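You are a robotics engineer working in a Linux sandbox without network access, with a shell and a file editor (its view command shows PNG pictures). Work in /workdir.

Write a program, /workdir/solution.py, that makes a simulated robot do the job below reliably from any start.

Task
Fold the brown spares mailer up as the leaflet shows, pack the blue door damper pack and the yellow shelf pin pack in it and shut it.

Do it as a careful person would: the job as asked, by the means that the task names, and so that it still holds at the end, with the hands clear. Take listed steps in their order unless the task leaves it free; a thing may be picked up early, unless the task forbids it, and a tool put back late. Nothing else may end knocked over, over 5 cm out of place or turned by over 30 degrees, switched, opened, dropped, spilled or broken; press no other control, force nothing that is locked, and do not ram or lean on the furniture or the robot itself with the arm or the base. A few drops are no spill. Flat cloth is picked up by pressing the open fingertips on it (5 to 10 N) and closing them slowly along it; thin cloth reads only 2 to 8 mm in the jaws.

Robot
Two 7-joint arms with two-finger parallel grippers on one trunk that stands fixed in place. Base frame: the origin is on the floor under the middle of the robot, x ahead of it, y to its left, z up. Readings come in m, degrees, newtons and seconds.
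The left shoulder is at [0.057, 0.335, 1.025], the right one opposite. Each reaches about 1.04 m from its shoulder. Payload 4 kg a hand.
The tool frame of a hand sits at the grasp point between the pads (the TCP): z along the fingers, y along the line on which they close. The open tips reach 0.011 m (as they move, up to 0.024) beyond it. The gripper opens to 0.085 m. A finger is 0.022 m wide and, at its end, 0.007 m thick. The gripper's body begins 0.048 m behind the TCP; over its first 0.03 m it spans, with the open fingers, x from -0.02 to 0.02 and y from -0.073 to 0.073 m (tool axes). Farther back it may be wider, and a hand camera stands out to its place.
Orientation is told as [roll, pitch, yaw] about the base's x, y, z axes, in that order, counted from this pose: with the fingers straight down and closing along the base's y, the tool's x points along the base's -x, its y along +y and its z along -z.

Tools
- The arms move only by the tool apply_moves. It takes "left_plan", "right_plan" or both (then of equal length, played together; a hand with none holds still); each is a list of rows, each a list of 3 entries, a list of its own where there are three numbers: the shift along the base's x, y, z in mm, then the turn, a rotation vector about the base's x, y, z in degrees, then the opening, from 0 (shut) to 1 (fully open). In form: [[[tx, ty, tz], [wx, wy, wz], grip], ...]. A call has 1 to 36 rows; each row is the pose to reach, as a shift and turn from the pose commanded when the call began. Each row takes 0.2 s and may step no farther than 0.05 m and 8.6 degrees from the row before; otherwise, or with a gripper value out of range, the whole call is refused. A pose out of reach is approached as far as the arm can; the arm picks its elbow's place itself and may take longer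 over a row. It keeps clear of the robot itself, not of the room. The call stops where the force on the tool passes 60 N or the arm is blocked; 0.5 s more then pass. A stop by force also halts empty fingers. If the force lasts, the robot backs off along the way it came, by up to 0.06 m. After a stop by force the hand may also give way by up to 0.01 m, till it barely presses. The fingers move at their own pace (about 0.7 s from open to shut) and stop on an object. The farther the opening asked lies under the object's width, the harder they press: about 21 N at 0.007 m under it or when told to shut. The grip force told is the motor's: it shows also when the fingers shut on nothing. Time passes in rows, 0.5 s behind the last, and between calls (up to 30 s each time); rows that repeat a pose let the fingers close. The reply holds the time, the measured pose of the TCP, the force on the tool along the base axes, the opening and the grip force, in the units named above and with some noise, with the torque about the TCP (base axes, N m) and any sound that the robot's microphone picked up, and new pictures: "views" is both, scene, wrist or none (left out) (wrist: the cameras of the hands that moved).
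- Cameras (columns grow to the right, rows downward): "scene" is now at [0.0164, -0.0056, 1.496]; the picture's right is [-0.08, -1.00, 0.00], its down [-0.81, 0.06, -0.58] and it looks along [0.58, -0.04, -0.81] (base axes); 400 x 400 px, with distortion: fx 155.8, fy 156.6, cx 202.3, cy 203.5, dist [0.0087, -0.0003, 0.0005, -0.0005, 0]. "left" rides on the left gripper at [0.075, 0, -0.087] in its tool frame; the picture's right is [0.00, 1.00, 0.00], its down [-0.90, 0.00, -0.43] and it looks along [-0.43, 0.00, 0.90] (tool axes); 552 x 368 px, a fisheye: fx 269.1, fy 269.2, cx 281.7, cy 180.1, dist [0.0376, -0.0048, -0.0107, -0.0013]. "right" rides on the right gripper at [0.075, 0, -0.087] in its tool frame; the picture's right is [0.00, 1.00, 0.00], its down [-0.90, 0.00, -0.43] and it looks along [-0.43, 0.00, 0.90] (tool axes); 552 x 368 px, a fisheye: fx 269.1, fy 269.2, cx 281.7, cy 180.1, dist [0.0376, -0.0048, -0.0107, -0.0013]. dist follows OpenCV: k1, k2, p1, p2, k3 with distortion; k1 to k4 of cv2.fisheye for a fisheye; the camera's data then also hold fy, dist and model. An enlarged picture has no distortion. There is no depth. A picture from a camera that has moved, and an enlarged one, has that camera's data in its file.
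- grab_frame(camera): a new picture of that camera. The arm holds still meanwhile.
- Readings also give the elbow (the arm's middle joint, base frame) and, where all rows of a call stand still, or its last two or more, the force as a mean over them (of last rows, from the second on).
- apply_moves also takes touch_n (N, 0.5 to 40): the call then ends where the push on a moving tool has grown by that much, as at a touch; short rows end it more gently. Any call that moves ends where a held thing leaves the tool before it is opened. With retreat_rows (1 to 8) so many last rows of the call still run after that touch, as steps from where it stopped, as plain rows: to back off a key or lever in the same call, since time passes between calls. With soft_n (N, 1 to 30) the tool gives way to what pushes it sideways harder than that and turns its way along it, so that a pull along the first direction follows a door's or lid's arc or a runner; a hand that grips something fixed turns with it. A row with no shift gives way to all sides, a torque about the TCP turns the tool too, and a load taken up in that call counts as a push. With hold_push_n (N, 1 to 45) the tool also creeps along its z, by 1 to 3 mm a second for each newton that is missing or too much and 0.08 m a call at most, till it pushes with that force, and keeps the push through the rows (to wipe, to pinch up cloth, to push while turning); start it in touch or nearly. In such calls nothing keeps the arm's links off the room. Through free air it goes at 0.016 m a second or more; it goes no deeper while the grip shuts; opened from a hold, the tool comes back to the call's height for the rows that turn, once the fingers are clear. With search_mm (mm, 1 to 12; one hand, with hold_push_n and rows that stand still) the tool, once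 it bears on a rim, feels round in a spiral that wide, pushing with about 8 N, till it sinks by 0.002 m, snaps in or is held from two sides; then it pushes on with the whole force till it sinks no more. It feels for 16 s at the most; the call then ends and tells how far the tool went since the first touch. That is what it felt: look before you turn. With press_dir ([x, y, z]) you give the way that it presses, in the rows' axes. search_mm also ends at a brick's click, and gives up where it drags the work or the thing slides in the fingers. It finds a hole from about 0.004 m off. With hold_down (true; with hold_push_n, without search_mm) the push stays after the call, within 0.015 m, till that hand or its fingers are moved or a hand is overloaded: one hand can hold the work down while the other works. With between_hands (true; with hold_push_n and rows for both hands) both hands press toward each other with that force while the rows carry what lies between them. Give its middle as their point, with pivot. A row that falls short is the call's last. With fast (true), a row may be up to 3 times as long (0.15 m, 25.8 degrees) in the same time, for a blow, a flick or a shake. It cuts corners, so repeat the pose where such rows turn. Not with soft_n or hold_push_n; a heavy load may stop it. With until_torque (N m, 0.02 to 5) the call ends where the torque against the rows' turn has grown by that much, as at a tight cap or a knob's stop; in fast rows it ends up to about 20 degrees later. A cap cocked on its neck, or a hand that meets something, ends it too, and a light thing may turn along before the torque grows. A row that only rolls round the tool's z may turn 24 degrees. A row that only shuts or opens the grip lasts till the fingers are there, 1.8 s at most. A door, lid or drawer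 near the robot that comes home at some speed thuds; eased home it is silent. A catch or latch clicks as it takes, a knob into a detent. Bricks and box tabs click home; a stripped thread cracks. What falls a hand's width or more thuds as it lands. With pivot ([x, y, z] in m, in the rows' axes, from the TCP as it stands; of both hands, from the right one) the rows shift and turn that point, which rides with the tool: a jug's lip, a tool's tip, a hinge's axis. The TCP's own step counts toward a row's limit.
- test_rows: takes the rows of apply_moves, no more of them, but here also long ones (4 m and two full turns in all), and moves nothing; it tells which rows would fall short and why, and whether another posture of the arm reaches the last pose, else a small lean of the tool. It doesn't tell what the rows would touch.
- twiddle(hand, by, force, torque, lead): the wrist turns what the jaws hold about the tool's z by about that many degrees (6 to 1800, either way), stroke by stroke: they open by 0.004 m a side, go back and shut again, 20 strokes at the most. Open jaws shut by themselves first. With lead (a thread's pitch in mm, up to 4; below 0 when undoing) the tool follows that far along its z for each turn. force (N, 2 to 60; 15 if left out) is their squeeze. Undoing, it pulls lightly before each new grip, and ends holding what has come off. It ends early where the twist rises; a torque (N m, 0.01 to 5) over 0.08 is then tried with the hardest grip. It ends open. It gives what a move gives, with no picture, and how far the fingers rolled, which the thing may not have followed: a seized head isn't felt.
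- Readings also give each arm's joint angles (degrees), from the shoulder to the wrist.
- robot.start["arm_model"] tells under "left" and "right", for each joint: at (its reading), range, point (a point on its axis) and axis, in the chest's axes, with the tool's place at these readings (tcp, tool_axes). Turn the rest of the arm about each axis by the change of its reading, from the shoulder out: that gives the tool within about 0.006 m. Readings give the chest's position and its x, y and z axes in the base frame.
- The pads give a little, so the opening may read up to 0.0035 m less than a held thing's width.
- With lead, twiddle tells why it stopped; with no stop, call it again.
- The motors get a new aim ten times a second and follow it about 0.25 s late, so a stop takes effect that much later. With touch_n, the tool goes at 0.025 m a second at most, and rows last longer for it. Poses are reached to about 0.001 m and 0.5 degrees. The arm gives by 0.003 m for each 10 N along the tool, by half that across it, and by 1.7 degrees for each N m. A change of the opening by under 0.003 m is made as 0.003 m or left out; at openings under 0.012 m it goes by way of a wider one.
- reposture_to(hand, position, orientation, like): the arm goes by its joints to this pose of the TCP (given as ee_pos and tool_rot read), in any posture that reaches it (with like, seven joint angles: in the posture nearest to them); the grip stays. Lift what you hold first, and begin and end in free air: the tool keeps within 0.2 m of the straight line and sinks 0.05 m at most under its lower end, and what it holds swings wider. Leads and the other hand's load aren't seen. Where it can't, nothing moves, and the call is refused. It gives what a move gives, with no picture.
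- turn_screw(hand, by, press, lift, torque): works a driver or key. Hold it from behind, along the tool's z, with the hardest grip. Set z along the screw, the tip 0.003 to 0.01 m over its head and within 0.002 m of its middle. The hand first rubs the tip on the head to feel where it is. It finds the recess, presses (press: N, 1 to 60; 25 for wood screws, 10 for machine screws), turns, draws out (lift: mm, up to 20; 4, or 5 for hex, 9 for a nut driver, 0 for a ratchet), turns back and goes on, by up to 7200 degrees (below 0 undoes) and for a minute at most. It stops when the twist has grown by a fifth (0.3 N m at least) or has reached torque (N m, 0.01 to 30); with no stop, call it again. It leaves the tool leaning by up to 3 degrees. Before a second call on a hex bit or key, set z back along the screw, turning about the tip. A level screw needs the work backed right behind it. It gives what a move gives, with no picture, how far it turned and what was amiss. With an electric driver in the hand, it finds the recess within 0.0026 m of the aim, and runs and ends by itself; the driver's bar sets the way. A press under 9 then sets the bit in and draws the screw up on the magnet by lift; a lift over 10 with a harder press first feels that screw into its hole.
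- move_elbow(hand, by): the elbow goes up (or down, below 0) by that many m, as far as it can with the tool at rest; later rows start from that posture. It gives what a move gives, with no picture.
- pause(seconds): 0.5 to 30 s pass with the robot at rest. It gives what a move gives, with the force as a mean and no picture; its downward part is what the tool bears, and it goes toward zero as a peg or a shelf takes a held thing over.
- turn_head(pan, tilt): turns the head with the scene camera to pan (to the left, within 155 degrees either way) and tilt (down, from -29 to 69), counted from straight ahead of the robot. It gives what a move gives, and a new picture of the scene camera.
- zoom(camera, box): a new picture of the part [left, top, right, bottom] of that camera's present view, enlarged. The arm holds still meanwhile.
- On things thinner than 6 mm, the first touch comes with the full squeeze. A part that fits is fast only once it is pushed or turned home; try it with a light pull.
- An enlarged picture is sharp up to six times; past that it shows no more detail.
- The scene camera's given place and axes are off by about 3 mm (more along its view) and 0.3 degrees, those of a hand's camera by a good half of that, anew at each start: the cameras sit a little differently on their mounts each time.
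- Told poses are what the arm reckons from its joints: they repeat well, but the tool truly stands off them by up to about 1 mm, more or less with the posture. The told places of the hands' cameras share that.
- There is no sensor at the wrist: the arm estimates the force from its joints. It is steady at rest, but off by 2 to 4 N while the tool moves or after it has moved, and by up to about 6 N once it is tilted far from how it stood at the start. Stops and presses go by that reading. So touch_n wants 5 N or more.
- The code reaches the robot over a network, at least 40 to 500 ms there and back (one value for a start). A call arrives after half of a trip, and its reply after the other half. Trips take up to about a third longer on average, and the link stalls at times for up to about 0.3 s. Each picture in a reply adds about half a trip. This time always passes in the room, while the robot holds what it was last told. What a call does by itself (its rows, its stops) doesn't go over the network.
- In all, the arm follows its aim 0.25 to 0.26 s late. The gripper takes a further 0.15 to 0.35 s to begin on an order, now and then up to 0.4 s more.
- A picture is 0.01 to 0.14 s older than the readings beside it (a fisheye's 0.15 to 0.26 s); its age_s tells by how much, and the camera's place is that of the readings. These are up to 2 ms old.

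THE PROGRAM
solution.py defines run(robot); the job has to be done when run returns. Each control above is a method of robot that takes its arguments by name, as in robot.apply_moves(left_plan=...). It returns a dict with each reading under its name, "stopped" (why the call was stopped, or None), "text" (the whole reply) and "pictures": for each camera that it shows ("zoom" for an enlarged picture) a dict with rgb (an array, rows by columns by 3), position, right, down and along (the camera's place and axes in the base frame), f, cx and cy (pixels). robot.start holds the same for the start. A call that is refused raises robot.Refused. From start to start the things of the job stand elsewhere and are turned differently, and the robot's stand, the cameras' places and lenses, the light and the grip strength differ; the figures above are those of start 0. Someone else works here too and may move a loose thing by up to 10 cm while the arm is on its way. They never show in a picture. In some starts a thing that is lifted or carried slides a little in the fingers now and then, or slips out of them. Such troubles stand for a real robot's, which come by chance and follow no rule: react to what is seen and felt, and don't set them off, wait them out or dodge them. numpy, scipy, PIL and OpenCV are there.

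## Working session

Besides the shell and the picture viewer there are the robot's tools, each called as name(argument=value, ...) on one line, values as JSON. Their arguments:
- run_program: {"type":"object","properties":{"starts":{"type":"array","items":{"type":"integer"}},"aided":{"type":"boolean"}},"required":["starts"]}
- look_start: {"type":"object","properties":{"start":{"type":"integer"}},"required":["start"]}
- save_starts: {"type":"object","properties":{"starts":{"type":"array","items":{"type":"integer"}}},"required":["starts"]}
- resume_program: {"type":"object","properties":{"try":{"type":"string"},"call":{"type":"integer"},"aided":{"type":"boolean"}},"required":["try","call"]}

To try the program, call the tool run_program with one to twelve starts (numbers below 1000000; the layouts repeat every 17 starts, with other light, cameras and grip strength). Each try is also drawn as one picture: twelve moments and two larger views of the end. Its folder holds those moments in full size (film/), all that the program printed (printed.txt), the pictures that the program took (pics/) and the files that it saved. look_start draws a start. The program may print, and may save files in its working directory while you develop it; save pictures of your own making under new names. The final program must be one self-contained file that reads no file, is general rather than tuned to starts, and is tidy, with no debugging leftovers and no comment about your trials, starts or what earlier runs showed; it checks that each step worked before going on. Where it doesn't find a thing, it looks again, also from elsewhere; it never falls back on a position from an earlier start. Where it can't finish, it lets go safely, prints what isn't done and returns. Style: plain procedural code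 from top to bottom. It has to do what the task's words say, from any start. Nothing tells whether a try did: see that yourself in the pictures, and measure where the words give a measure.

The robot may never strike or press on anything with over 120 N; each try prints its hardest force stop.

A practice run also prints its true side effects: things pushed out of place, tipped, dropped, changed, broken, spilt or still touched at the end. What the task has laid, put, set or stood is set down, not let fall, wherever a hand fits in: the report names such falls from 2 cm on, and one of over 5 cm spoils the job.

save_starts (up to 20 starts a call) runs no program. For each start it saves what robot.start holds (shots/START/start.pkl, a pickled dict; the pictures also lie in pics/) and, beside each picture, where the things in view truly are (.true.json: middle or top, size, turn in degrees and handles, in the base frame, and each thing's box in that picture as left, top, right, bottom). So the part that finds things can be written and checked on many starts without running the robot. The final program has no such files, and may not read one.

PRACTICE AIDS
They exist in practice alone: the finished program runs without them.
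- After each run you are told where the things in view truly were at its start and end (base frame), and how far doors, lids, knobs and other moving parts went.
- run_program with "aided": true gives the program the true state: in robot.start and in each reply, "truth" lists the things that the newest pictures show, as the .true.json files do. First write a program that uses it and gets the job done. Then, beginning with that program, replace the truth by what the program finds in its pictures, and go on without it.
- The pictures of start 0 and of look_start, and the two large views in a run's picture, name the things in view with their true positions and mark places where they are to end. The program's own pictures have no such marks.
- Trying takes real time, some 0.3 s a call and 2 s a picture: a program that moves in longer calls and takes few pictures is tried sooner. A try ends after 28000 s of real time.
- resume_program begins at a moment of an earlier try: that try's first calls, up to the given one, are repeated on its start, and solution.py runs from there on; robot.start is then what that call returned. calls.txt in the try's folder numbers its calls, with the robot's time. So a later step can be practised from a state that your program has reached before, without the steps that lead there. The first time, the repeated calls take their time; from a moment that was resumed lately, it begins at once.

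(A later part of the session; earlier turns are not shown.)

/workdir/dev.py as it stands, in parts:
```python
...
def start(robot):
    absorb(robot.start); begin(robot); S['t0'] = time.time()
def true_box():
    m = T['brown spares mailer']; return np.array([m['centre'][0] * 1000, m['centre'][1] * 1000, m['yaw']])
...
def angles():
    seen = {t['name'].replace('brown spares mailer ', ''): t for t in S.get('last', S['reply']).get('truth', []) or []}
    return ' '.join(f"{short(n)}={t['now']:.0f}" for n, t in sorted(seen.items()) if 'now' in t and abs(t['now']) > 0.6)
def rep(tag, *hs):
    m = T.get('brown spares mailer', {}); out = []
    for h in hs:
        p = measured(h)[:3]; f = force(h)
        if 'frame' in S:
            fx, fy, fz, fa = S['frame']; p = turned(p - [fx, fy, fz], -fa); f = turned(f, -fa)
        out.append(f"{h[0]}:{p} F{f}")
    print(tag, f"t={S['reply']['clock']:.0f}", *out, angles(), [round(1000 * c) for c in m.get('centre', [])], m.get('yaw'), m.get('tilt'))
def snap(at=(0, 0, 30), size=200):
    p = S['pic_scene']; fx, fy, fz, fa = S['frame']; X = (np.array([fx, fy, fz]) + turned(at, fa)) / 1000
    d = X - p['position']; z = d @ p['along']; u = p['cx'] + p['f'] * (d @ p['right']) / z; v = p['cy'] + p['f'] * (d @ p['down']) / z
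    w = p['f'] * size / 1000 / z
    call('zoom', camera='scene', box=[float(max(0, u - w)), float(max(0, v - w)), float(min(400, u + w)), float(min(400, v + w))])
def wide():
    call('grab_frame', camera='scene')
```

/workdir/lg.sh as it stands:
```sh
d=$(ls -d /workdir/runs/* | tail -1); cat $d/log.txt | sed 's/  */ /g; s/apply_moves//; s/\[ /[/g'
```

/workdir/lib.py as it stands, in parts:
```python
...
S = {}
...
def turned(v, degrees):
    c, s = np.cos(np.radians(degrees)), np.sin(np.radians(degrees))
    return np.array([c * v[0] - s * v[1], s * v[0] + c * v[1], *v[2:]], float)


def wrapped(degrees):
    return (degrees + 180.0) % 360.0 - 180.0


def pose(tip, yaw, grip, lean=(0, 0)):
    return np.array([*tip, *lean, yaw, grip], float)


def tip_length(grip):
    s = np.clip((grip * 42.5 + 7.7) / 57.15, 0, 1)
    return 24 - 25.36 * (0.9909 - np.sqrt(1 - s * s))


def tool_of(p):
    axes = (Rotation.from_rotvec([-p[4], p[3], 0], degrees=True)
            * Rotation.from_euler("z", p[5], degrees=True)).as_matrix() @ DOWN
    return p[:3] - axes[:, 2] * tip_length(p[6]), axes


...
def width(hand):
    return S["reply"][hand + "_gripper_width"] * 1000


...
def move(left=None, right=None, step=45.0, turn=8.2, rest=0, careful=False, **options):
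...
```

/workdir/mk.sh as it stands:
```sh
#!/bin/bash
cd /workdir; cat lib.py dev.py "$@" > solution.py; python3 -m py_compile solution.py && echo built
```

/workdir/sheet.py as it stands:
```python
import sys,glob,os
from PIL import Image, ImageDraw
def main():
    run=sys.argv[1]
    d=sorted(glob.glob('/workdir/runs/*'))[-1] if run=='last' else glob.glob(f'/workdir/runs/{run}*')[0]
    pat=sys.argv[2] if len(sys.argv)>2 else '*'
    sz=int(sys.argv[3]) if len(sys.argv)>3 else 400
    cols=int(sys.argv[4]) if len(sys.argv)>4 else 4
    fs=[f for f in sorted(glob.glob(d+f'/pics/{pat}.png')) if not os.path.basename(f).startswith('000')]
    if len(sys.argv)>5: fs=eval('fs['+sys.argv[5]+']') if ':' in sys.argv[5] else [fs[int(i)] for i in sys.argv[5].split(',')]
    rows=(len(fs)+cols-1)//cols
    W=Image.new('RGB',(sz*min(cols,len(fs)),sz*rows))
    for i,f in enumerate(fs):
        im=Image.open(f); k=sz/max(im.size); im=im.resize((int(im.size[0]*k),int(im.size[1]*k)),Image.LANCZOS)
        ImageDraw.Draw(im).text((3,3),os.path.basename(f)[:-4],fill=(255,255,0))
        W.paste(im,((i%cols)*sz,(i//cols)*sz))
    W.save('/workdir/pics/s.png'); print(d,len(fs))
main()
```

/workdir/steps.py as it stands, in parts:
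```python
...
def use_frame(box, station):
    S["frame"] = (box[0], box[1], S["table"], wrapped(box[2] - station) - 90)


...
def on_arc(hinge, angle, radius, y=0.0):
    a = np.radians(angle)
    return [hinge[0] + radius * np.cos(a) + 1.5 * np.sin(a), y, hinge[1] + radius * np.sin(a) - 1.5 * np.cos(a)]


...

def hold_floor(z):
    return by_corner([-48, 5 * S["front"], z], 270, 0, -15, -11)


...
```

```bash
cd /workdir && cut -c1-200 runs/022*/printed.txt | head -20; sh lg.sh | sed -n 14,32p; python3 sheet.py last '*zoom' 400 4 0:4
```

```text
hold t=91 l:[   0.9 -157.9    5.4] F[-5.9 -2.5 30.9] r:[273.1 -20.1 -33.2] F[-0.6 -0.4 -0.5] FW=90 RFE=-45 [460, -117, 732] 180.0 0
96 t=98 l:[   1.2 -157.8    5.3] F[-5.3 -2.3 30.9] r:[ 63.4 -20.6  45.3] F[ 1.8 -1.7  2. ] BW=94 FW=90 RFE=-45 TF=1 [460, -117, 732] 180.0 0
132 t=100 l:[   1.2 -157.7    5.3] F[-4.6 -1.6 30.4] r:[ 34.6 -20.9  39. ] F[ 1.8 -1.8  0.1] BW=131 FW=90 RFE=-45 TF=1 [460, -116, 732] -180.0 0
170 t=102 r:[ 23.1 -19.7  28.5] F[21.  -7.9 42.2] BW=147 FW=90 LBE=-18 RBE=-18 RFE=-45 [460, -115, 731] -180.0 0
175 t=104 r:[ 20.2 -19.5  24.1] F[18.5 -8.7 42.2] BW=153 FW=90 LBE=-32 lid=-2 RBE=-32 RFE=-45 [460, -115, 731] -180.0 0
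pause t=110 r:[ 16.8 -19.7  16.6] F[10.1 -4.1 24.7] BW=162 FW=82 LBE=-78 lid=-16 RBE=-78 RFE=-45 [460, -115, 731] -179.0 0
back t=113 l:[   1.4 -157.1    5.4] F[-4.8 -1.4 30.8] r:[139.2 -20.3  44.4] F[-1.7 -1.8  0.8] BW=97 FW=82 LBE=-43 lid=-3 RBE=-43 RFE=-45 TF=1 [460, -115, 732] -179.0 0
wall done t=117 BW=97 FW=82 LBE=-43 LFE=-45 lid=-3 RBE=-43 RFE=-45 TF=1 [460, -115, 732] -180.0 0
pinched 2.8 t=126 r:[-58.    0.4  24.2] F[ 0.7 -0.2 -0.3] BW=96 FW=90 LBE=-43 LFE=-45 lid=-3 RBE=-43 RFE=-45 [460, -115, 732] -180.0 0
carried [480. -47.  90.] 2.8 t=129 r:[-70.1  76.4  24.6] F[-1.8 -0.4 -0.5] BW=95 FW=90 LBE=-42 LFE=-45 lid=-3 RBE=-43 RFE=-45 TF=1 [480, -46, 732] 90.0 0
released t=132 BW=95 FW=90 LBE=-42 LFE=-45 lid=-3 RBE=-43 RFE=-45 TF=1 [480, -46, 731] 90.0 0
hold t=146 l:[-37.    5.    4.8] F[-5.5 -4.7 22.4] BW=94 FW=90 LFE=-45 lid=-3 RBE=-42 RFE=-45 [475, -54, 731] 93.0 0
ear 90 t=151 r:[97.7 26.6 20.4] F[ 0.5 -2.7  0.9] BW=94 FW=90 LBE=-42 LFE=97 RBE=-42 RFE=-45 [475, -55, 731] 93.0 0
ear max t=154 r:[62.1 42.  20.7] F[ 0.7 -3.7  1.8] BW=94 FW=82 LBE=-42 LFE=172 lid=-3 RBE=-42 RFE=-45 [476, -55, 731] 94.0 0
ear done t=157 BW=94 FW=82 LFE=92 lid=-3 RBE=-42 RFE=-45 [476, -55, 731] 94.0 0
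ear 90 t=163 r:[ 96.  -26.9  20.5] F[-0.1 -3.8  0.9] BW=95 FW=82 LBE=5 LFE=92 lid=-4 RBE=-42 RFE=-45 [496, -47, 731] 106.0 0
ear max t=165 r:[ 61.2 -41.5  20.4] F[-0.4 -2.6  0.9] BW=95 FW=82 LBE=4 LFE=92 lid=-5 RBE=-42 RFE=-45 [503, -46, 731] 111.0 0
ear done t=168 BW=95 FW=82 LBE=4 LFE=92 lid=-4 RBE=-42 RFE=-45 [503, -46, 731] 111.0 0
flap 45 t=173 l:[-39.7  13.4   4.9] F[-6.1  4.2 17.9] r:[193.2   0.4  50.4] F[-1.2 -2.2  0.4] BW=95 FW=82 LBE=4 lid=-4 RBE=-42 RFE=-45 [503, -46, 731] 111.0 0
flap 90 t=176 l:[-39.6  13.4   4.9] F[-5.5  4.5 17.8] r:[120.   -0.6  82. ] F[ 1.6 -4.   1. ] BW=95 FW=82 LBE=4 LLW=4 lid=-2 RBE=-42 RFE=-45 [503, -46, 731] 112.0 0
16  125.9 l [400 113 900 0 0 0] el [266 340 1392] j [-1 30 -48 105 26 56 122] r [460 -59 758 0 0 -180] el [322 -206 1330] j [26 44 -12 98 13 39 -45]
17  129.2 l [400 113 900 0 0 0] el [266 340 1392] j [-1 30 -48 105 26 57 122] r [536 -47 755 0 0 -270] el [320 -140 1295] j [37 50 11 82 -11 49 -112]
18  130.9 l [400 113 900 0 0 0] el [266 340 1392] j [-1 30 -48 105 26 56 122] r [536 -47 750 0 0 -270] el [321 -139 1293] j [37 50 11 83 -11 48 -112]
19  132.2 l [400 113 900 0 0 0] el [266 340 1392] j [-1 30 -48 105 26 57 122] r [536 -47 840 0 0 -270] el [290 -157 1331] j [38 43 13 79 -10 59 -113]
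21  138.2 l [448 114 911 0 0 164] el [228 258 1404] j [25 26 -6 98 3 57 -15] r [539 -168 849 0 -12 -215] el [304 -315 1368] j [5 36 -9 94 -9 48 -42]
22  142.2 l [480 113 902 0 0 270] el [220 199 1391] j [41 29 21 93 -12 60 -107] r [540 -246 851 0 -20 -180] el [300 -422 1358] j [-20 38 -25 95 -6 50 3]
23  144.5 l [485 -9 745 0 15 270] el [313 162 1316] j [35 46 6 97 -32 34 -94] r [540 -266 790 0 -52 -180] el [323 -599 1213] j [-45 64 -39 90 -18 53 32]
24  146.2 l [485 -9 735 0 15 270] el [318 160 1310] j [34 47 6 97 -33 33 -93] r [540 -266 790 0 -52 -180] el [323 -599 1213] j [-45 64 -39 90 -18 53 32]
25  148.6 l [485 -9 735 0 15 270] el [318 160 1310] j [34 47 6 97 -33 33 -93] r [593 -171 750 0 -52 -180] el [391 -545 1170] j [-32 70 -39 84 -20 46 28]
26  151.3 l [485 -9 735 0 15 270] el [318 160 1311] j [34 47 6 97 -33 33 -93] r [507 -144 750 0 -52 -180] el [367 -567 1188] j [-37 68 -43 104 -22 31 33]
27  153.7 l [485 -9 735 0 15 270] el [318 160 1310] j [34 47 6 97 -33 33 -93] r [522 -108 751 0 -52 -180] el [387 -542 1183] j [-32 68 -43 101 -24 30 31]
29  157.4 l [485 -9 735 0 15 270] el [318 160 1310] j [34 47 6 97 -33 33 -93] r [521 -235 764 0 -52 -180] el [332 -599 1200] j [-44 66 -39 96 -18 45 34]
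30  160.3 l [485 -9 735 0 15 270] el [318 160 1310] j [34 47 6 97 -33 33 -93] r [367 -171 750 0 -52 -180] el [299 -637 1185] j [-51 68 -45 128 -21 16 43]
31  163.1 l [493 -5 735 -1 15 270] el [319 160 1310] j [34 47 6 97 -33 32 -93] r [453 -142 750 0 -52 -180] el [349 -588 1190] j [-41 68 -45 114 -23 24 37]
32  165.3 l [494 -6 735 -1 15 270] el [318 160 1310] j [34 47 6 97 -33 32 -93] r [438 -107 750 0 -52 -180] el [363 -578 1179] j [-38 69 -48 118 -25 17 37]
34  168.3 l [493 -6 735 -1 15 270] el [318 160 1310] j [34 47 6 97 -33 32 -93] r [440 -236 764 0 -52 -180] el [290 -627 1215] j [-51 64 -41 111 -18 37 39]
35  170.6 l [493 -6 735 -1 15 270] el [318 160 1310] j [34 47 6 97 -33 32 -93] r [481 -267 664 0 -45 -180] el [340 -614 1159] j [-44 72 -34 101 -14 34 39]
36  173.1 l [493 -6 735 -1 15 270] el [318 160 1310] j [34 47 6 97 -33 32 -93] r [480 -239 780 0 -45 -180] el [310 -577 1256] j [-44 57 -39 107 -18 38 32]
38  175.7 l [493 -6 735 -1 15 270] el [320 161 1309] j [34 47 6 96 -33 32 -93] r [479 -166 812 0 -45 -180] el [324 -536 1280] j [-37 53 -42 110 -23 33 27]
/workdir/runs/022_start16 4
```

View /workdir/pics/s.png

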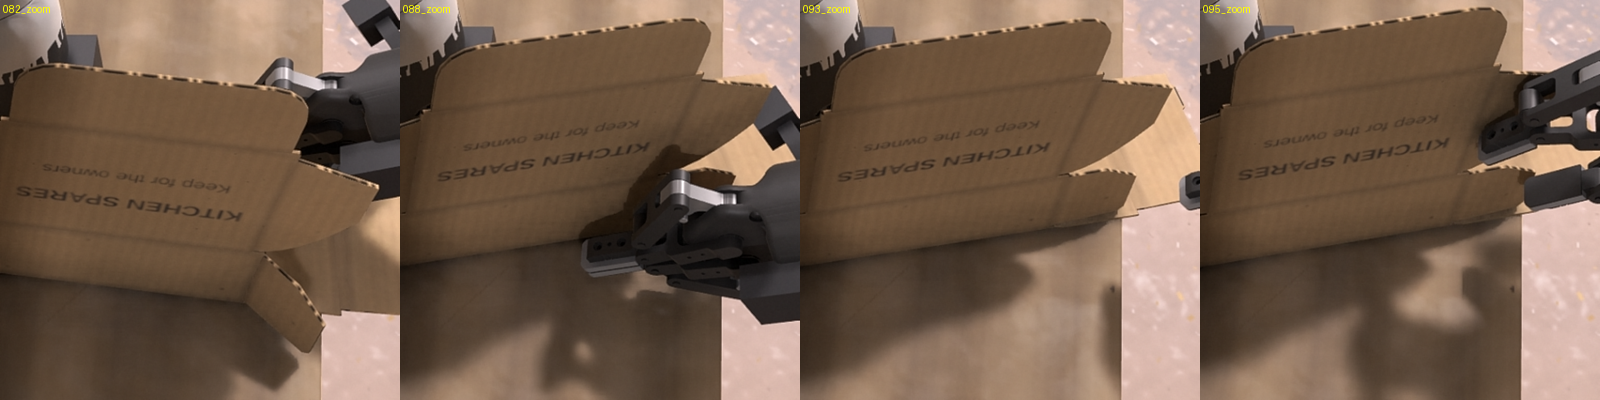

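```bash
cd /workdir
cat geo.py | head -60
cat > model.py <<'EOF'


def mirrored(points):
    return points + [(-x, y) for x, y in reversed(points)]


def blank():
    """Each panel: its parent, a point on its crease, the way it lies from that crease, and its outline in the flat blank."""
    panels = {
        "floor": (None, None, None, mirrored([(93.2, -56.4), (93.2, 56.4)])),
        "front": ("floor", (0, -56.4), (0, -1), mirrored([(90, -56.4), (90, -115.5), (11, -115.5), (8, -107.7), (0, -104.5)])),
        "back": ("floor", (0, 56.4), (0, 1), mirrored([(90, 56.4), (90, 115.6)])),
        "lid": ("back", (0, 115.6), (0, 1), mirrored([(82.3, 115.6), (82.3, 225.1)])),
        "tuck": ("lid", (0, 225.1), (0, 1), mirrored([(77.2, 225.1), (77.2, 256), (75.5, 264.4), (70.8, 271.6), (63.6, 276.3), (55.2, 278)])),
    }
    for s in (1, -1):
        def sided(points):
            return [(s * x, y) for x, y in points]
        for wall, t in (("front", -1), ("back", 1)):
            panels[wall + " ear", s] = (wall, (s * 90, 0), (s, 0), sided([(90, t * 59.7), (142.2, t * 59.7), (142.2, t * 97.5), (118, t * 113), (90, t * 113)]))
        panels["outer", s] = ("floor", (s * 93.2, 0), (s, 0), sided([(93.2, -57.8), (152.3, -57.8), (152.3, 57.8), (93.2, 57.8)]))
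        panels["top", s] = (("outer", s), (s * 152.3, 0), (s, 0), sided([(152.3, -53.7), (159.1, -53.7), (159.1, 53.7), (152.3, 53.7)]))
        panels["inner", s] = (("top", s), (s * 159.1, 0), (s, 0), sided([(159.1, -53.7), (215.5, -50.8), (215.5, 50.8), (159.1, 53.7)]))
        panels["wing", s] = ("lid", (s * 82.3, 0), (s, 0), sided([(82.3, 119), (101, 130), (118, 146), (131.6, 165), (131.6, 201), (82.3, 219)]))
    return panels


PANELS = blank()


def folded(bends):
    """Where each panel of the flat blank comes to lie, as a turn and a shift, with the creases bent by these angles."""
    places = {}
    for name, (parent, point, way, _) in PANELS.items():
        if parent is None:
            places[name] = np.eye(3), np.zeros(3)
            continue
        angle = bends.get(name, bends.get(name[0], 0))
        turn = Rotation.from_rotvec(np.array([way[1], -way[0], 0]) * angle, degrees=True).as_matrix()
        point = np.array([*point, 1.5])
        above, shift = places[parent]
        places[name] = above @ turn, above @ (point - turn @ point) + shift
    return places
EOF
cat > clear.py <<'EOF'
exec(open('/workdir/lib.py').read()); exec(open('/workdir/model.py').read())
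from matplotlib_free import *
EOF
cat > clear.py <<'EOF'
exec(open('/workdir/lib.py').read()); exec(open('/workdir/model.py').read())
np.set_printoptions(precision=1, suppress=True, linewidth=200)
def boxpts(x0,x1,prof,d=2.5):
    """prof: closed polygon in (y,b); extruded along x"""
    out=[]; prof=np.array(prof,float)
    for a,b in zip(prof,np.roll(prof,-1,0)):
        n=int(np.linalg.norm(b-a)/d)+1
        for t in np.arange(n)/n:
            p=a+(b-a)*t
            for x in np.linspace(x0,x1,int((x1-x0)/d/1.5)+2): out.append((x,p[0],p[1]))
    return np.array(out)
def hand_parts(grip):
    g=grip*42.5; L=60+13*grip; k=tip_length(grip)-24
    P={}
    for s in (1,-1):
        P[f'tip{s:+d}']=boxpts(-11,11,[(s*g,0),(s*(g+7),0),(s*(g+13),8),(s*(g+13),38),(s*g,38)])
        P[f'link{s:+d}']=boxpts(-19,19,[(s*(g+2),42),(s*(g+24),40),(s*L,70+k),(s*L,100+k),(s*10,100+k),(s*10,80+k)])
    b0=86+13+k
    cyl=lambda r,b1,b2:np.array([(r*np.cos(a),r*np.sin(a),b) for a in np.linspace(0,6.28,70) for b in np.arange(b1,b2,4)])
    P['body']=np.vstack([cyl(38,b0,b0+70),cyl(48,b0+70,b0+220)])
    P['plug']=boxpts(-57,-35,[(-18,b0),(18,b0),(18,b0+50),(-18,b0+50)])
    P['cam']=boxpts(40,98,[(-22,b0),(22,b0),(22,b0+50),(-22,b0+50)])
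    return P
def world_parts(p):
    _,ax=tool_of(p)
    return {n:p[:3]+(v*[1,1,-1])@ax.T for n,v in hand_parts(p[6]).items()}
def poly_dist(q,poly):
    poly=np.array(poly,float); a=poly; b=np.roll(poly,-1,0); e=b-a
    w=q[:,None]-a; t=np.clip((w*e).sum(2)/np.maximum((e*e).sum(1),1e-9),0,1)
    d=np.linalg.norm(w-t[...,None]*e,axis=2).min(1)
    cr=((a[:,1]>q[:,1:2])!=(b[:,1]>q[:,1:2]))&(q[:,0:1]<a[:,0]+e[:,0]*(q[:,1:2]-a[:,1])/np.where(e[:,1]==0,1e-9,e[:,1]))
    return np.where(cr.sum(1)%2==1,0,d)
def clearance(p,bends,box=(0,0,0),table=0,limit=8,edge=None):
    out={}; pl=folded(bends)
    for hn,pts in world_parts(p).items():
        if edge is not None:
            on=pts[pts[:,1]>edge]
            if len(on) and on[:,2].min()-table<limit: out[hn,'bench']=on[:,2].min()-table
        loc=(pts-[box[0],box[1],table])@Rotation.from_euler('z',box[2],degrees=True).as_matrix()
        for n,(R,t) in pl.items():
            f=(loc-t)@R; h=np.maximum(np.abs(f[:,2]-1.5)-1.5,0); m=h<limit
            if not m.any(): continue
            d=np.hypot(poly_dist(f[m,:2],PANELS[n][3]),h[m]).min()
            if d<limit: out[hn,n if isinstance(n,str) else f'{n[0]}{n[1]:+d}']=d
    return out
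def between(p,q):
    from scipy.spatial import cKDTree
    A=world_parts(p); B=world_parts(q); best=(1e9,)
    for b,v in B.items():
        t=cKDTree(v)
        for a,u in A.items(): best=min(best,(round(t.query(u)[0].min(),1),a,b))
    return best
def show(tag,p,bends,**k):
    print(tag,' '.join(f'{a}/{b}={d:.0f}' for (a,b),d in sorted(clearance(p,bends,**k).items(),key=lambda i:i[1])))
def along(tag,ps,bends,n=5,**k):
    for i,(a,b) in enumerate(zip(ps,ps[1:])):
        w={}
        for t in np.linspace(0,1,n):
            for key,d in clearance(a+(b-a)*t,bends,**k).items(): w[key]=min(w.get(key,99),d)
        print(tag,i,' '.join(f'{a}/{b}={d:.0f}' for (a,b),d in sorted(w.items(),key=lambda i:i[1])))
EOF
python3 sheet.py last '*zoom' 400 4 4:8; ls runs/00[2-9]*/pics | head -50
```

```text
import json,numpy as np,collections
D=collections.defaultdict(lambda: collections.defaultdict(list))
for s in range(17):
    T={}
    for c in ['scene','right','left']:
        for t in json.load(open(f'shots/{s}/pics/000_{c}.true.json'))['things']:
            T[t['name']]=t
    m=T['brown spares mailer']; c=np.array(m['centre']); 
    # refine yaw from all
    a=np.radians(m['yaw']); R=np.array([[np.cos(a),np.sin(a),0],[-np.sin(a),np.cos(a),0],[0,0,1]])
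    for n,t in T.items():
        if 'pivot' in t:
            n=n.replace('brown spares mailer ','')
            D[n]['c'].append(R@(np.array(t['centre'])-c)); D[n]['p'].append(R@(np.array(t['pivot'])-c)); D[n]['a'].append(R@np.array(t['axis']))
            if 'handles' in t: D[n]['h'].append(R@(np.array(t['handles'][0])-c))
    D['inside']['c'].append(R@(np.array(T['brown spares mailer inside']['top'])-c))
for n,d in sorted(D.items()):
    print(n,len(d['c']),{k:np.round(np.mean(v,0)*(1000 if k!='a' else 1),1).tolist() for k,v in d.items()})
/workdir/runs/022_start16 4
runs/002_start0/pics:
000_left.json
000_left.png
000_right.json
000_right.png
000_scene.json
000_scene.png
001_scene.json
001_scene.png
002_zoom.json
002_zoom.png
004_right.json
004_right.png

runs/003_start0/pics:
000_left.json
000_left.png
000_right.json
000_right.png
000_scene.json
000_scene.png
003_right.json
003_right.png
004_zoom.json
004_zoom.png
005_zoom.json
005_zoom.png
006_zoom.json
006_zoom.png
007_zoom.json
007_zoom.png
008_zoom.json
008_zoom.png
009_zoom.json
009_zoom.png
010_zoom.json
010_zoom.png
011_zoom.json
011_zoom.png
012_zoom.json
012_zoom.png

runs/004_start0/pics:
000_left.json
000_left.png
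000_right.json
000_right.png
000_scene.json
000_scene.png
002_right.json
```

View /workdir/pics/s.png

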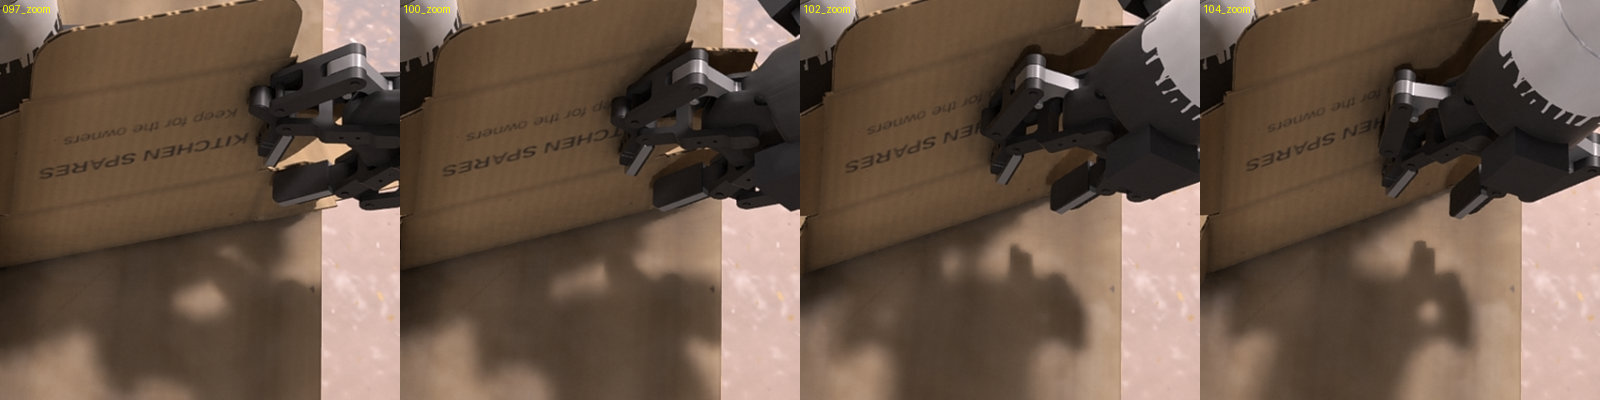

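```bash
cd /workdir && sed -i 's/\[(-18,b0),(18,b0),(18,b0+50),(-18,b0+50)\]/[(-27,b0),(27,b0),(27,b0+50),(-27,b0+50)]/; s/b0=86+13+k/b0=99+k/' clear.py && cat > d1.py <<'EOF'
exec(open('clear.py').read())
def at(tip,cam,grip,lean=(0,0)): return pose(tip,cam-180,grip,lean)
def L(m,az): return (m*np.cos(np.radians(az)),m*np.sin(np.radians(az)))
B={'front':90,'back':93,'front ear':-45,'back ear':-45}
print(tip_length(0),tip_length(1))
# old stroke
for x,y in ((120,113),(122,72),(119,52),(108,38),(92,27),(82,18),(72,18),(62,28),(57,42)):
    show(f'old {x},{y}',at((x+4.3,y,20.5),-90,0,(52,0)),{**B,'back ear':170},limit=12)
for m,az,z in ((58,0,24),(56,-15,22),(56,-25,22),(52,-25,20),(52,-35,20)):
    print('--',m,az,z)
    for x,y in ((126,72),(126,56),(112,38),(96,27),(76,18),(62,42)):
        show(f'  {x},{y}',at((x,y,z),-90+az,0,L(m,az)),{**B,'back ear':179},limit=12)
print('holder')
for tip,cam,lean in (((-37,-5,4),180,(-15,0)),((-40,-20,4),180,(-15,-8)),((-40,-12,4),-90,(-15,-10)),((-40,-15,4),-90,(-15,-5)),((-40,-10,4),-135,(-15,-8))):
    show(f'{tip} {cam} {lean}',at(tip,cam,0,lean),{**B,'front ear':90,'back ear':90},limit=25)
EOF
python3 d1.py
```

```text
23.99954144841743 10.991440807962324
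old 120,113 
old 122,72 
old 119,52 link+1/wing+1=10 tip-1/outer+1=12
old 108,38 link+1/wing+1=0 tip-1/outer+1=12
old 92,27 link+1/wing+1=2 tip-1/outer+1=12
old 82,18 link+1/wing+1=11 tip-1/floor=12
old 72,18 plug/wing+1=9 body/wing+1=10 link+1/wing+1=11 tip-1/floor=12
old 62,28 body/wing+1=0 link+1/wing+1=1 link+1/lid=3 link+1/back ear+1=5 link+1/back=5 tip+1/back ear+1=9 plug/wing+1=10 tip-1/back ear+1=11 link-1/back ear+1=12 tip-1/floor=12
old 57,42 tip+1/back=0 tip+1/back ear+1=0 link+1/back=0 link+1/lid=0 link+1/back ear+1=0 link+1/wing+1=0 tip-1/back=0 tip-1/back ear+1=0 body/wing+1=0 link-1/back ear+1=6 link-1/back=6 tip+1/lid=7 tip+1/wing+1=10 tip-1/floor=12
-- 58 0 24
  126,72 link-1/inner+1=8
  126,56 link-1/inner+1=7
  112,38 link-1/inner+1=7 link+1/wing+1=8
  96,27 link+1/wing+1=3 link-1/inner+1=7
  76,18 link-1/inner+1=7 link-1/top+1=9 link+1/wing+1=11 link-1/outer+1=11
  62,42 tip+1/back=0 tip+1/back ear+1=0 link+1/back=0 link+1/back ear+1=0 link+1/wing+1=0 tip-1/back=0 tip-1/back ear+1=0 body/wing+1=0 link+1/lid=1 link-1/top+1=7 link-1/outer+1=7 tip+1/lid=7 link-1/back ear+1=9 link-1/back=9 link-1/inner+1=9 tip+1/wing+1=10
-- 56 -15 22
  126,72 link-1/inner+1=8
  126,56 link-1/inner+1=8
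  112,38 link+1/wing+1=8 link-1/inner+1=8
  96,27 link-1/inner+1=8 link+1/wing+1=10
  76,18 link-1/inner+1=8 link-1/top+1=8 link-1/outer+1=10
  62,42 tip+1/back=0 tip+1/back ear+1=0 link+1/back=0 link+1/wing+1=0 link+1/back ear+1=1 tip-1/back ear+1=1 tip-1/back=1 link+1/lid=3 body/wing+1=4 link-1/outer+1=8 link-1/top+1=8 link-1/inner+1=9 tip+1/lid=10 plug/wing+1=11 link-1/back ear+1=12 link-1/back=12
-- 56 -25 22
  126,72 link-1/inner+1=8 link+1/wing+1=10
  126,56 link-1/inner+1=8
  112,38 link-1/inner+1=8 link+1/wing+1=11
  96,27 link-1/inner+1=8 link-1/top+1=12
  76,18 link-1/outer+1=8 link-1/top+1=8 link-1/inner+1=8
  62,42 tip+1/back=0 tip+1/back ear+1=0 link+1/wing+1=0 tip-1/back ear+1=1 cam/front ear+1=1 tip-1/back=2 link+1/back=2 link+1/back ear+1=4 link+1/lid=6 link-1/outer+1=8 link-1/top+1=8 link-1/inner+1=10 plug/wing+1=11
-- 52 -25 20
  126,72 link+1/wing+1=4 tip-1/outer+1=12
  126,56 link+1/wing+1=10 tip-1/outer+1=11
  112,38 link+1/wing+1=5 tip-1/outer+1=11
  96,27 tip-1/outer+1=11 tip-1/floor=12
  76,18 tip-1/floor=11 tip-1/outer+1=12
  62,42 tip+1/back=0 tip+1/back ear+1=0 link+1/wing+1=0 link+1/back=1 tip-1/back ear+1=2 link+1/back ear+1=2 tip-1/back=2 link+1/lid=3 plug/wing+1=5 cam/front ear+1=6 body/wing+1=9 tip-1/floor=11
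-- 52 -35 20
  126,72 link+1/wing+1=1 tip-1/outer+1=12
  126,56 link+1/wing+1=10 tip-1/outer+1=11
  112,38 link+1/wing+1=9 tip-1/outer+1=11
  96,27 tip-1/outer+1=11 tip-1/floor=11
  76,18 cam/front ear+1=10 tip-1/floor=11 tip-1/outer+1=12
  62,42 tip+1/back ear+1=0 tip+1/back=0 link+1/wing+1=2 tip-1/back ear+1=3 tip-1/back=3 link+1/back=5 cam/front ear+1=6 link+1/lid=6 link+1/back ear+1=6 cam/front=11 plug/wing+1=11 tip-1/floor=11
holder
(-37, -5, 4) 180 (-15, 0) tip+1/floor=0 link+1/lid=0 tip-1/floor=0 link-1/front=0 link+1/wing-1=1 body/tuck=3 link+1/back=3 body/lid=3 body/wing-1=5 link+1/back ear-1=17 link-1/front ear-1=17 link+1/front ear-1=21 link-1/back ear-1=24 plug/lid=24
(-40, -20, 4) 180 (-15, -8) tip+1/floor=0 tip-1/floor=0 link-1/front=0 link-1/front ear-1=14 link+1/front ear-1=15 link+1/back ear-1=16 tip-1/front=17 link+1/lid=21 link+1/wing-1=21
(-40, -12, 4) -90 (-15, -10) tip+1/floor=0 link+1/front ear-1=0 tip-1/floor=0 link+1/back ear-1=6 link+1/front=13 link-1/front=13 plug/wing-1=22 plug/lid=22
(-40, -15, 4) -90 (-15, -5) tip+1/floor=0 link+1/front ear-1=0 tip-1/floor=0 link+1/back ear-1=5 link+1/front=16 link-1/front=16 plug/lid=16 plug/wing-1=16 plug/tuck=20
(-40, -10, 4) -135 (-15, -8) tip+1/floor=0 tip-1/floor=0 link-1/front=0 link+1/front ear-1=0 link+1/back ear-1=6 plug/lid=14 link+1/wing-1=15 link+1/lid=16 link+1/back=19 plug/tuck=21 tip+1/front ear-1=22 tip-1/front=23 link-1/front ear-1=24
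```

```bash
cd /workdir && python3 - <<'EOF'
s=open('clear.py').read()
a=s.index('def hand_parts'); b=s.index('def world_parts')
s=s[:a]+'''from functools import lru_cache
@lru_cache(200)
def hand_parts(grip):
    g=grip*42.5; iy=g+7.7; th=np.arccos((iy-12.7)/57.15); iz=61.4+57.15*np.sin(th); tipz=iz+44.5
    d=th-np.radians(48.8)
    cy,cb=iy+17.9,50.7; oy,ob=30.6+31.7*np.cos(d-.12),tipz-54.9-31.7*np.sin(d-.12)
    P={}
    for s in (1,-1):
        P[f'tip{s:+d}']=boxpts(-11,11,[(s*g,0),(s*(g+7),0),(s*(g+13),8),(s*(g+13),38),(s*g,38)])
        P[f'link{s:+d}']=np.vstack([boxpts(-14,14,[(s*(g+13),34),(s*(cy+4),cb-4),(s*(oy+6),ob-3),(s*(oy+3),ob+6),(s*30,tipz-48),(s*(g+3),44)]),
             boxpts(-19.5,19.5,[(s*(iy-5),40),(s*(iy+5),40),(s*18,tipz-61),(s*8,tipz-61)])])
    b0=tipz-63
    cyl=lambda r,b1,b2:np.array([(r*np.cos(a),r*np.sin(a),b) for a in np.linspace(0,6.28,70) for b in np.arange(b1,b2,4)])
    P['body']=np.vstack([boxpts(-30,30,[(-38,b0-8),(38,b0-8),(38,b0+30),(-38,b0+30)]),cyl(38,b0+15,b0+70),cyl(48,b0+70,b0+220)])
    P['plug']=boxpts(-57,-35,[(-27,b0),(27,b0),(27,b0+50),(-27,b0+50)])
    P['cam']=boxpts(40,98,[(-22,b0),(22,b0),(22,b0+50),(-22,b0+50)])
    return P
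'''+s[b:]
s=s.replace('hand_parts(p[6])','hand_parts(round(float(p[6]),2))')
s+='''
def at(tip,cam,grip,lean=(0,0)): return pose(tip,cam-180,grip,lean)
def L(m,az): return (m*np.cos(np.radians(az)),m*np.sin(np.radians(az)))
'''
open('clear.py','w').write(s)
EOF
cat > d1.py <<'EOF'
exec(open('clear.py').read())
B={'front':90,'back':93,'front ear':-45,'back ear':-45}
for x,y in ((122,72),(119,52),(108,38),(92,27),(82,18),(72,18),(62,28),(57,42)):
    show(f'old {x},{y}',at((x+4.3,y,20.5),-90,0,(52,0)),{**B,'back ear':179},limit=12)
for m,az,z in ((54,-20,22),(52,-25,20),(48,-25,20),(45,-30,18)):
    print('--',m,az,z)
    for x,y in ((126,90),(126,72),(126,56),(112,38),(96,27),(76,18),(62,36)):
        show(f'  {x},{y}',at((x,y,z),-90+az,0,L(m,az)),{**B,'back ear':179},limit=14)
print('holder')
F={**B,'front ear':90,'back ear':90,('outer',-1):90,('top',-1):90,('inner',-1):90}
for tip,cam,lean in (((-37,-5,4),180,(-15,0)),((-35,-13,4),180,(-12,0)),((-35,-10,4),180,(-12,-3)),((-40,-12,4),-90,(-5,-10)),((-35,-15,4),-90,(-10,-5)),((-30,-10,4),-135,(-10,-5)),((-30,-10,4),135,(-10,-5)),((-30,-15,4),135,(-10,-5))):
    show(f'{tip} {cam} {lean}',at(tip,cam,0,lean),F,limit=16)
EOF
python3 d1.py
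```

```text
old 122,72 
old 119,52 tip-1/outer+1=12
old 108,38 link+1/wing+1=7 tip-1/outer+1=12
old 92,27 link+1/wing+1=8 tip-1/outer+1=12
old 82,18 body/wing+1=5 tip-1/floor=12
old 72,18 body/wing+1=1 plug/wing+1=9 tip-1/floor=12
old 62,28 body/wing+1=0 link+1/back ear+1=5 link+1/back=5 link+1/wing+1=6 link+1/lid=10 plug/wing+1=11 link-1/back ear+1=11 link-1/back=11 tip-1/floor=12
old 57,42 tip+1/back=0 tip+1/back ear+1=0 link+1/back=0 link+1/lid=0 link+1/back ear+1=0 link+1/wing+1=0 tip-1/back=0 tip-1/back ear+1=0 body/wing+1=0 link-1/back=4 link-1/back ear+1=4 tip+1/lid=7 tip+1/wing+1=10 tip-1/floor=12
-- 54 -20 22
  126,90 
  126,72 tip-1/outer+1=13
  126,56 tip-1/outer+1=13
  112,38 tip-1/outer+1=13
  96,27 tip-1/outer+1=13 tip-1/floor=14
  76,18 tip-1/floor=13 tip-1/outer+1=13
  62,36 body/wing+1=3 tip+1/back ear+1=5 tip+1/back=6 link+1/back ear+1=7 link+1/back=7 tip-1/back ear+1=7 tip-1/back=7 plug/wing+1=8 link+1/wing+1=9 cam/front ear+1=10 link+1/lid=10 tip-1/floor=13
-- 52 -25 20
  126,90 
  126,72 tip-1/outer+1=12 link+1/wing+1=13
  126,56 tip-1/outer+1=11
  112,38 tip-1/outer+1=11
  96,27 tip-1/outer+1=11 tip-1/floor=12
  76,18 tip-1/floor=11 tip-1/outer+1=12
  62,36 tip+1/back ear+1=5 tip+1/back=6 cam/front ear+1=6 body/wing+1=7 tip-1/back ear+1=8 plug/wing+1=8 tip-1/back=8 link+1/back ear+1=9 link+1/back=9 link+1/wing+1=10 link+1/lid=11 tip-1/floor=11
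-- 48 -25 20
  126,90 
  126,72 link+1/wing+1=7 tip-1/outer+1=12
  126,56 tip-1/outer+1=12 link+1/wing+1=12
  112,38 link+1/wing+1=9 tip-1/outer+1=12
  96,27 tip-1/outer+1=12 tip-1/floor=12
  76,18 tip-1/floor=12 tip-1/outer+1=13
  62,36 plug/wing+1=1 body/wing+1=4 tip+1/back ear+1=5 tip+1/back=6 link+1/back ear+1=7 link+1/back=7 tip-1/back ear+1=8 tip-1/back=8 link+1/lid=9 link+1/wing+1=9 tip-1/floor=12 cam/front ear+1=12
-- 45 -30 18
  126,90 body/wing+1=13
  126,72 link+1/wing+1=1 tip-1/outer+1=10
  126,56 link+1/wing+1=7 tip-1/outer+1=10
  112,38 link+1/wing+1=7 tip-1/outer+1=10
  96,27 tip-1/outer+1=10 tip-1/floor=10
  76,18 tip-1/floor=10 tip-1/outer+1=11
  62,36 plug/wing+1=0 tip+1/back ear+1=5 tip+1/back=6 body/wing+1=6 tip-1/back ear+1=8 tip-1/back=8 link+1/back ear+1=9 link+1/back=9 link+1/wing+1=9 link+1/lid=9 tip-1/floor=10
holder
(-37, -5, 4) 180 (-15, 0) tip+1/floor=0 link+1/lid=0 tip-1/floor=0 body/tuck=3 body/lid=3 body/wing-1=5 link-1/front=6 link+1/wing-1=7 link+1/back=11 link+1/inner-1=12 link-1/inner-1=12 link+1/top-1=13 link-1/top-1=13
(-35, -13, 4) 180 (-12, 0) tip+1/floor=0 tip-1/floor=0 link-1/front=1 link+1/lid=2 body/tuck=9 body/lid=11 body/wing-1=13 link+1/wing-1=15
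(-35, -10, 4) 180 (-12, -3) tip+1/floor=0 tip-1/floor=0 link-1/front=0 link+1/lid=4 link+1/wing-1=15
(-40, -12, 4) -90 (-5, -10) tip+1/floor=0 link+1/top-1=0 link+1/inner-1=0 tip-1/floor=0 link+1/front ear-1=1 link+1/outer-1=2 link+1/front=13 link-1/front=13
(-35, -15, 4) -90 (-10, -5) tip+1/floor=0 link+1/front ear-1=0 link+1/top-1=0 link+1/inner-1=0 tip-1/floor=0 link+1/outer-1=0 link+1/front=15 link-1/front=15
(-30, -10, 4) -135 (-10, -5) tip+1/floor=0 tip-1/floor=0 link-1/front=2 link+1/inner-1=3 link+1/top-1=4 link+1/outer-1=9 plug/lid=9 plug/tuck=14 link+1/lid=15 link+1/wing-1=15
(-30, -10, 4) 135 (-10, -5) tip-1/floor=0 link-1/front=0 cam/wing-1=0 tip+1/floor=0 link-1/inner-1=1 link-1/top-1=1 cam/lid=2 link-1/front ear-1=5 link-1/outer-1=6 link+1/lid=15
(-30, -15, 4) 135 (-10, -5) tip-1/floor=0 link-1/front=0 cam/wing-1=0 tip+1/floor=0 link-1/inner-1=1 link-1/top-1=1 cam/lid=5 link-1/front ear-1=5 link-1/outer-1=6
```

```bash
cd /workdir && python3 - <<'EOF'
s=open('steps.py').read()
a=s.index('def hold_floor')
s=s[:a]+'''YAWS = {"left": 145, "right": -145}


def on_box(hand, tip, camera, grip, lean=(0, 0), side=1):
    """A pose given in the mailer's frame; side=-1 mirrors it to the mailer's other end."""
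    x, y, yaw = S["box"]
    camera = camera if side > 0 else 180 - camera
    spin = YAWS[hand] + wrapped(yaw + camera - 180 - YAWS[hand])
    return pose(turned(np.multiply(tip, [side, 1, 1]), yaw) + [x, y, S["table"]], spin, grip, turned(np.multiply(lean, [side, 1]), yaw))


def corner(point, lean, across):
    """Where the middle of the fingertips is when a point so far across from it, in the plane of the lean, is at point."""
    return np.array(point, float) - across * np.array([np.cos(np.radians(lean)), 0, -np.sin(np.radians(lean))])


def clamp(side):
    grasp = lambda z, grip: on_box("left", [-46 - 0.14 * z, -56.4, z], 180, grip, (-8, 0), side)
    move(left=[grasp(110, 0.4), grasp(14, 0.4)])
    move(left=[grasp(8, 0.1), grasp(8, 0)], rest=3); rep(f'clamp {width("left")}', 'left')
    move(left=[grasp(-6, 0)], step=5); rep('clamped', 'left')


def unclamp(side):
    grasp = lambda z, grip: on_box("left", [-46 - 0.14 * z, -56.4, z], 180, grip, (-8, 0), side)
    move(left=[grasp(6, 0)], step=6)
    move(left=[grasp(10, 0.4)], rest=3)
    move(left=[grasp(110, 0.4), on_box("left", [-200, -70, 170], 180, 0.4, (0, 0), side)]); rep('unclamped')


def ear(side, end):
    swing = -22 if end > 0 else 0
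    spot = lambda x, y, z=21: on_box("right", [x, end * y, z], -90 + swing, 0, turned([53, 0], swing), side)
    move(right=[spot(190, 115, 40), spot(126, 115)])
    move(right=[spot(127, 72), spot(124, 52), spot(113, 37), spot(97, 26), spot(86, 18), spot(75, 18), spot(64, 27), spot(60, 39 if end > 0 else 36.5)], step=12, rest=2); rep('ear max', 'left', 'right'); snap((60, 0, 40), 130)
    move(right=[spot(64, 25), spot(77, 17), spot(112, 20), spot(190, 30, 40)], step=20); rep('ear done')


def nudge(side):
    spot = lambda x, y: on_box("right", [x, y, 132], -90, 0, (53, 0), side)
    move(right=[spot(190, 115), spot(120, 115)])
    move(right=[spot(120, 57)], step=12); rep('nudge', 'right')
    move(right=[spot(120, 85), spot(200, 60)]); rep('nudged')


def flap(side):
    lift = lambda angle: on_box("right", corner(on_arc((93.2, 1.5), angle, 105, -25), 45, -34.5), -90, 55 / 85, (45, 0), side)
    jaws = lambda x, z, gap, lean: on_box("right", corner([x, -25, z], lean, -gap / 2), -90, gap / 85, (lean, 0), side)
    move(right=[jaws(260, 60, 55, 45), jaws(255, -42, 55, 45), jaws(205, -42, 55, 45)])
    move(right=[lift(a) for a in range(0, 46, 15)], step=25); rep('flap 45', 'left', 'right')
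    move(right=[lift(a) for a in range(60, 91, 15)], step=20); rep('flap 90', 'left', 'right'); snap((60, 0, 40), 130)
    for k in ((70, 98, 55, 45), (56, 80, 53, 37), (50, 62, 50, 23), (55, 42, 42, 14), (66, 28, 30, 4), (80, 24, 15, 0), (90, 24, 0, 0)):
        move(right=[jaws(*k)], step=10, turn=5, rest=1); rep(f'roll {k} {width("right"):.1f}', 'right'); snap((60, 0, 40), 130)
    move(right=[jaws(75, 24, 30, 0)], rest=2)
    move(right=[jaws(75, 110, 30, 0)]); rep('flap done'); snap((60, 0, 40), 130)
'''
open('steps.py','w').write(s)
EOF
cat > e9.py <<'EOF'

def run(robot):
    start(robot); S['table'] = 730; edge = -197
    wide(); S['box'] = true_box(); use_frame(true_box(), 90); side = -1
    move(right=[on_box('right', [200, -60, 120], -90, 0, (20, 0), side)], left=[on_box('left', [-200, -70, 170], 180, 0.4, (0, 0), side)])
    clamp(side)
    ear(side, 1); ear(side, -1); nudge(side)
    flap(side)
    unclamp(side)
    print(time.time() - S['t0'])
EOF
./mk.sh steps.py e9.py; sed -n 48,56p runs/022*/calls.txt
```

```text
built
48 123.3 s apply_moves
49 125.9 s apply_moves
50 129.2 s apply_moves
51 130.9 s apply_moves
52 132.2 s apply_moves
53 132.5 s grab_frame
54 138.2 s apply_moves
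55 142.2 s apply_moves
56 144.5 s apply_moves
```

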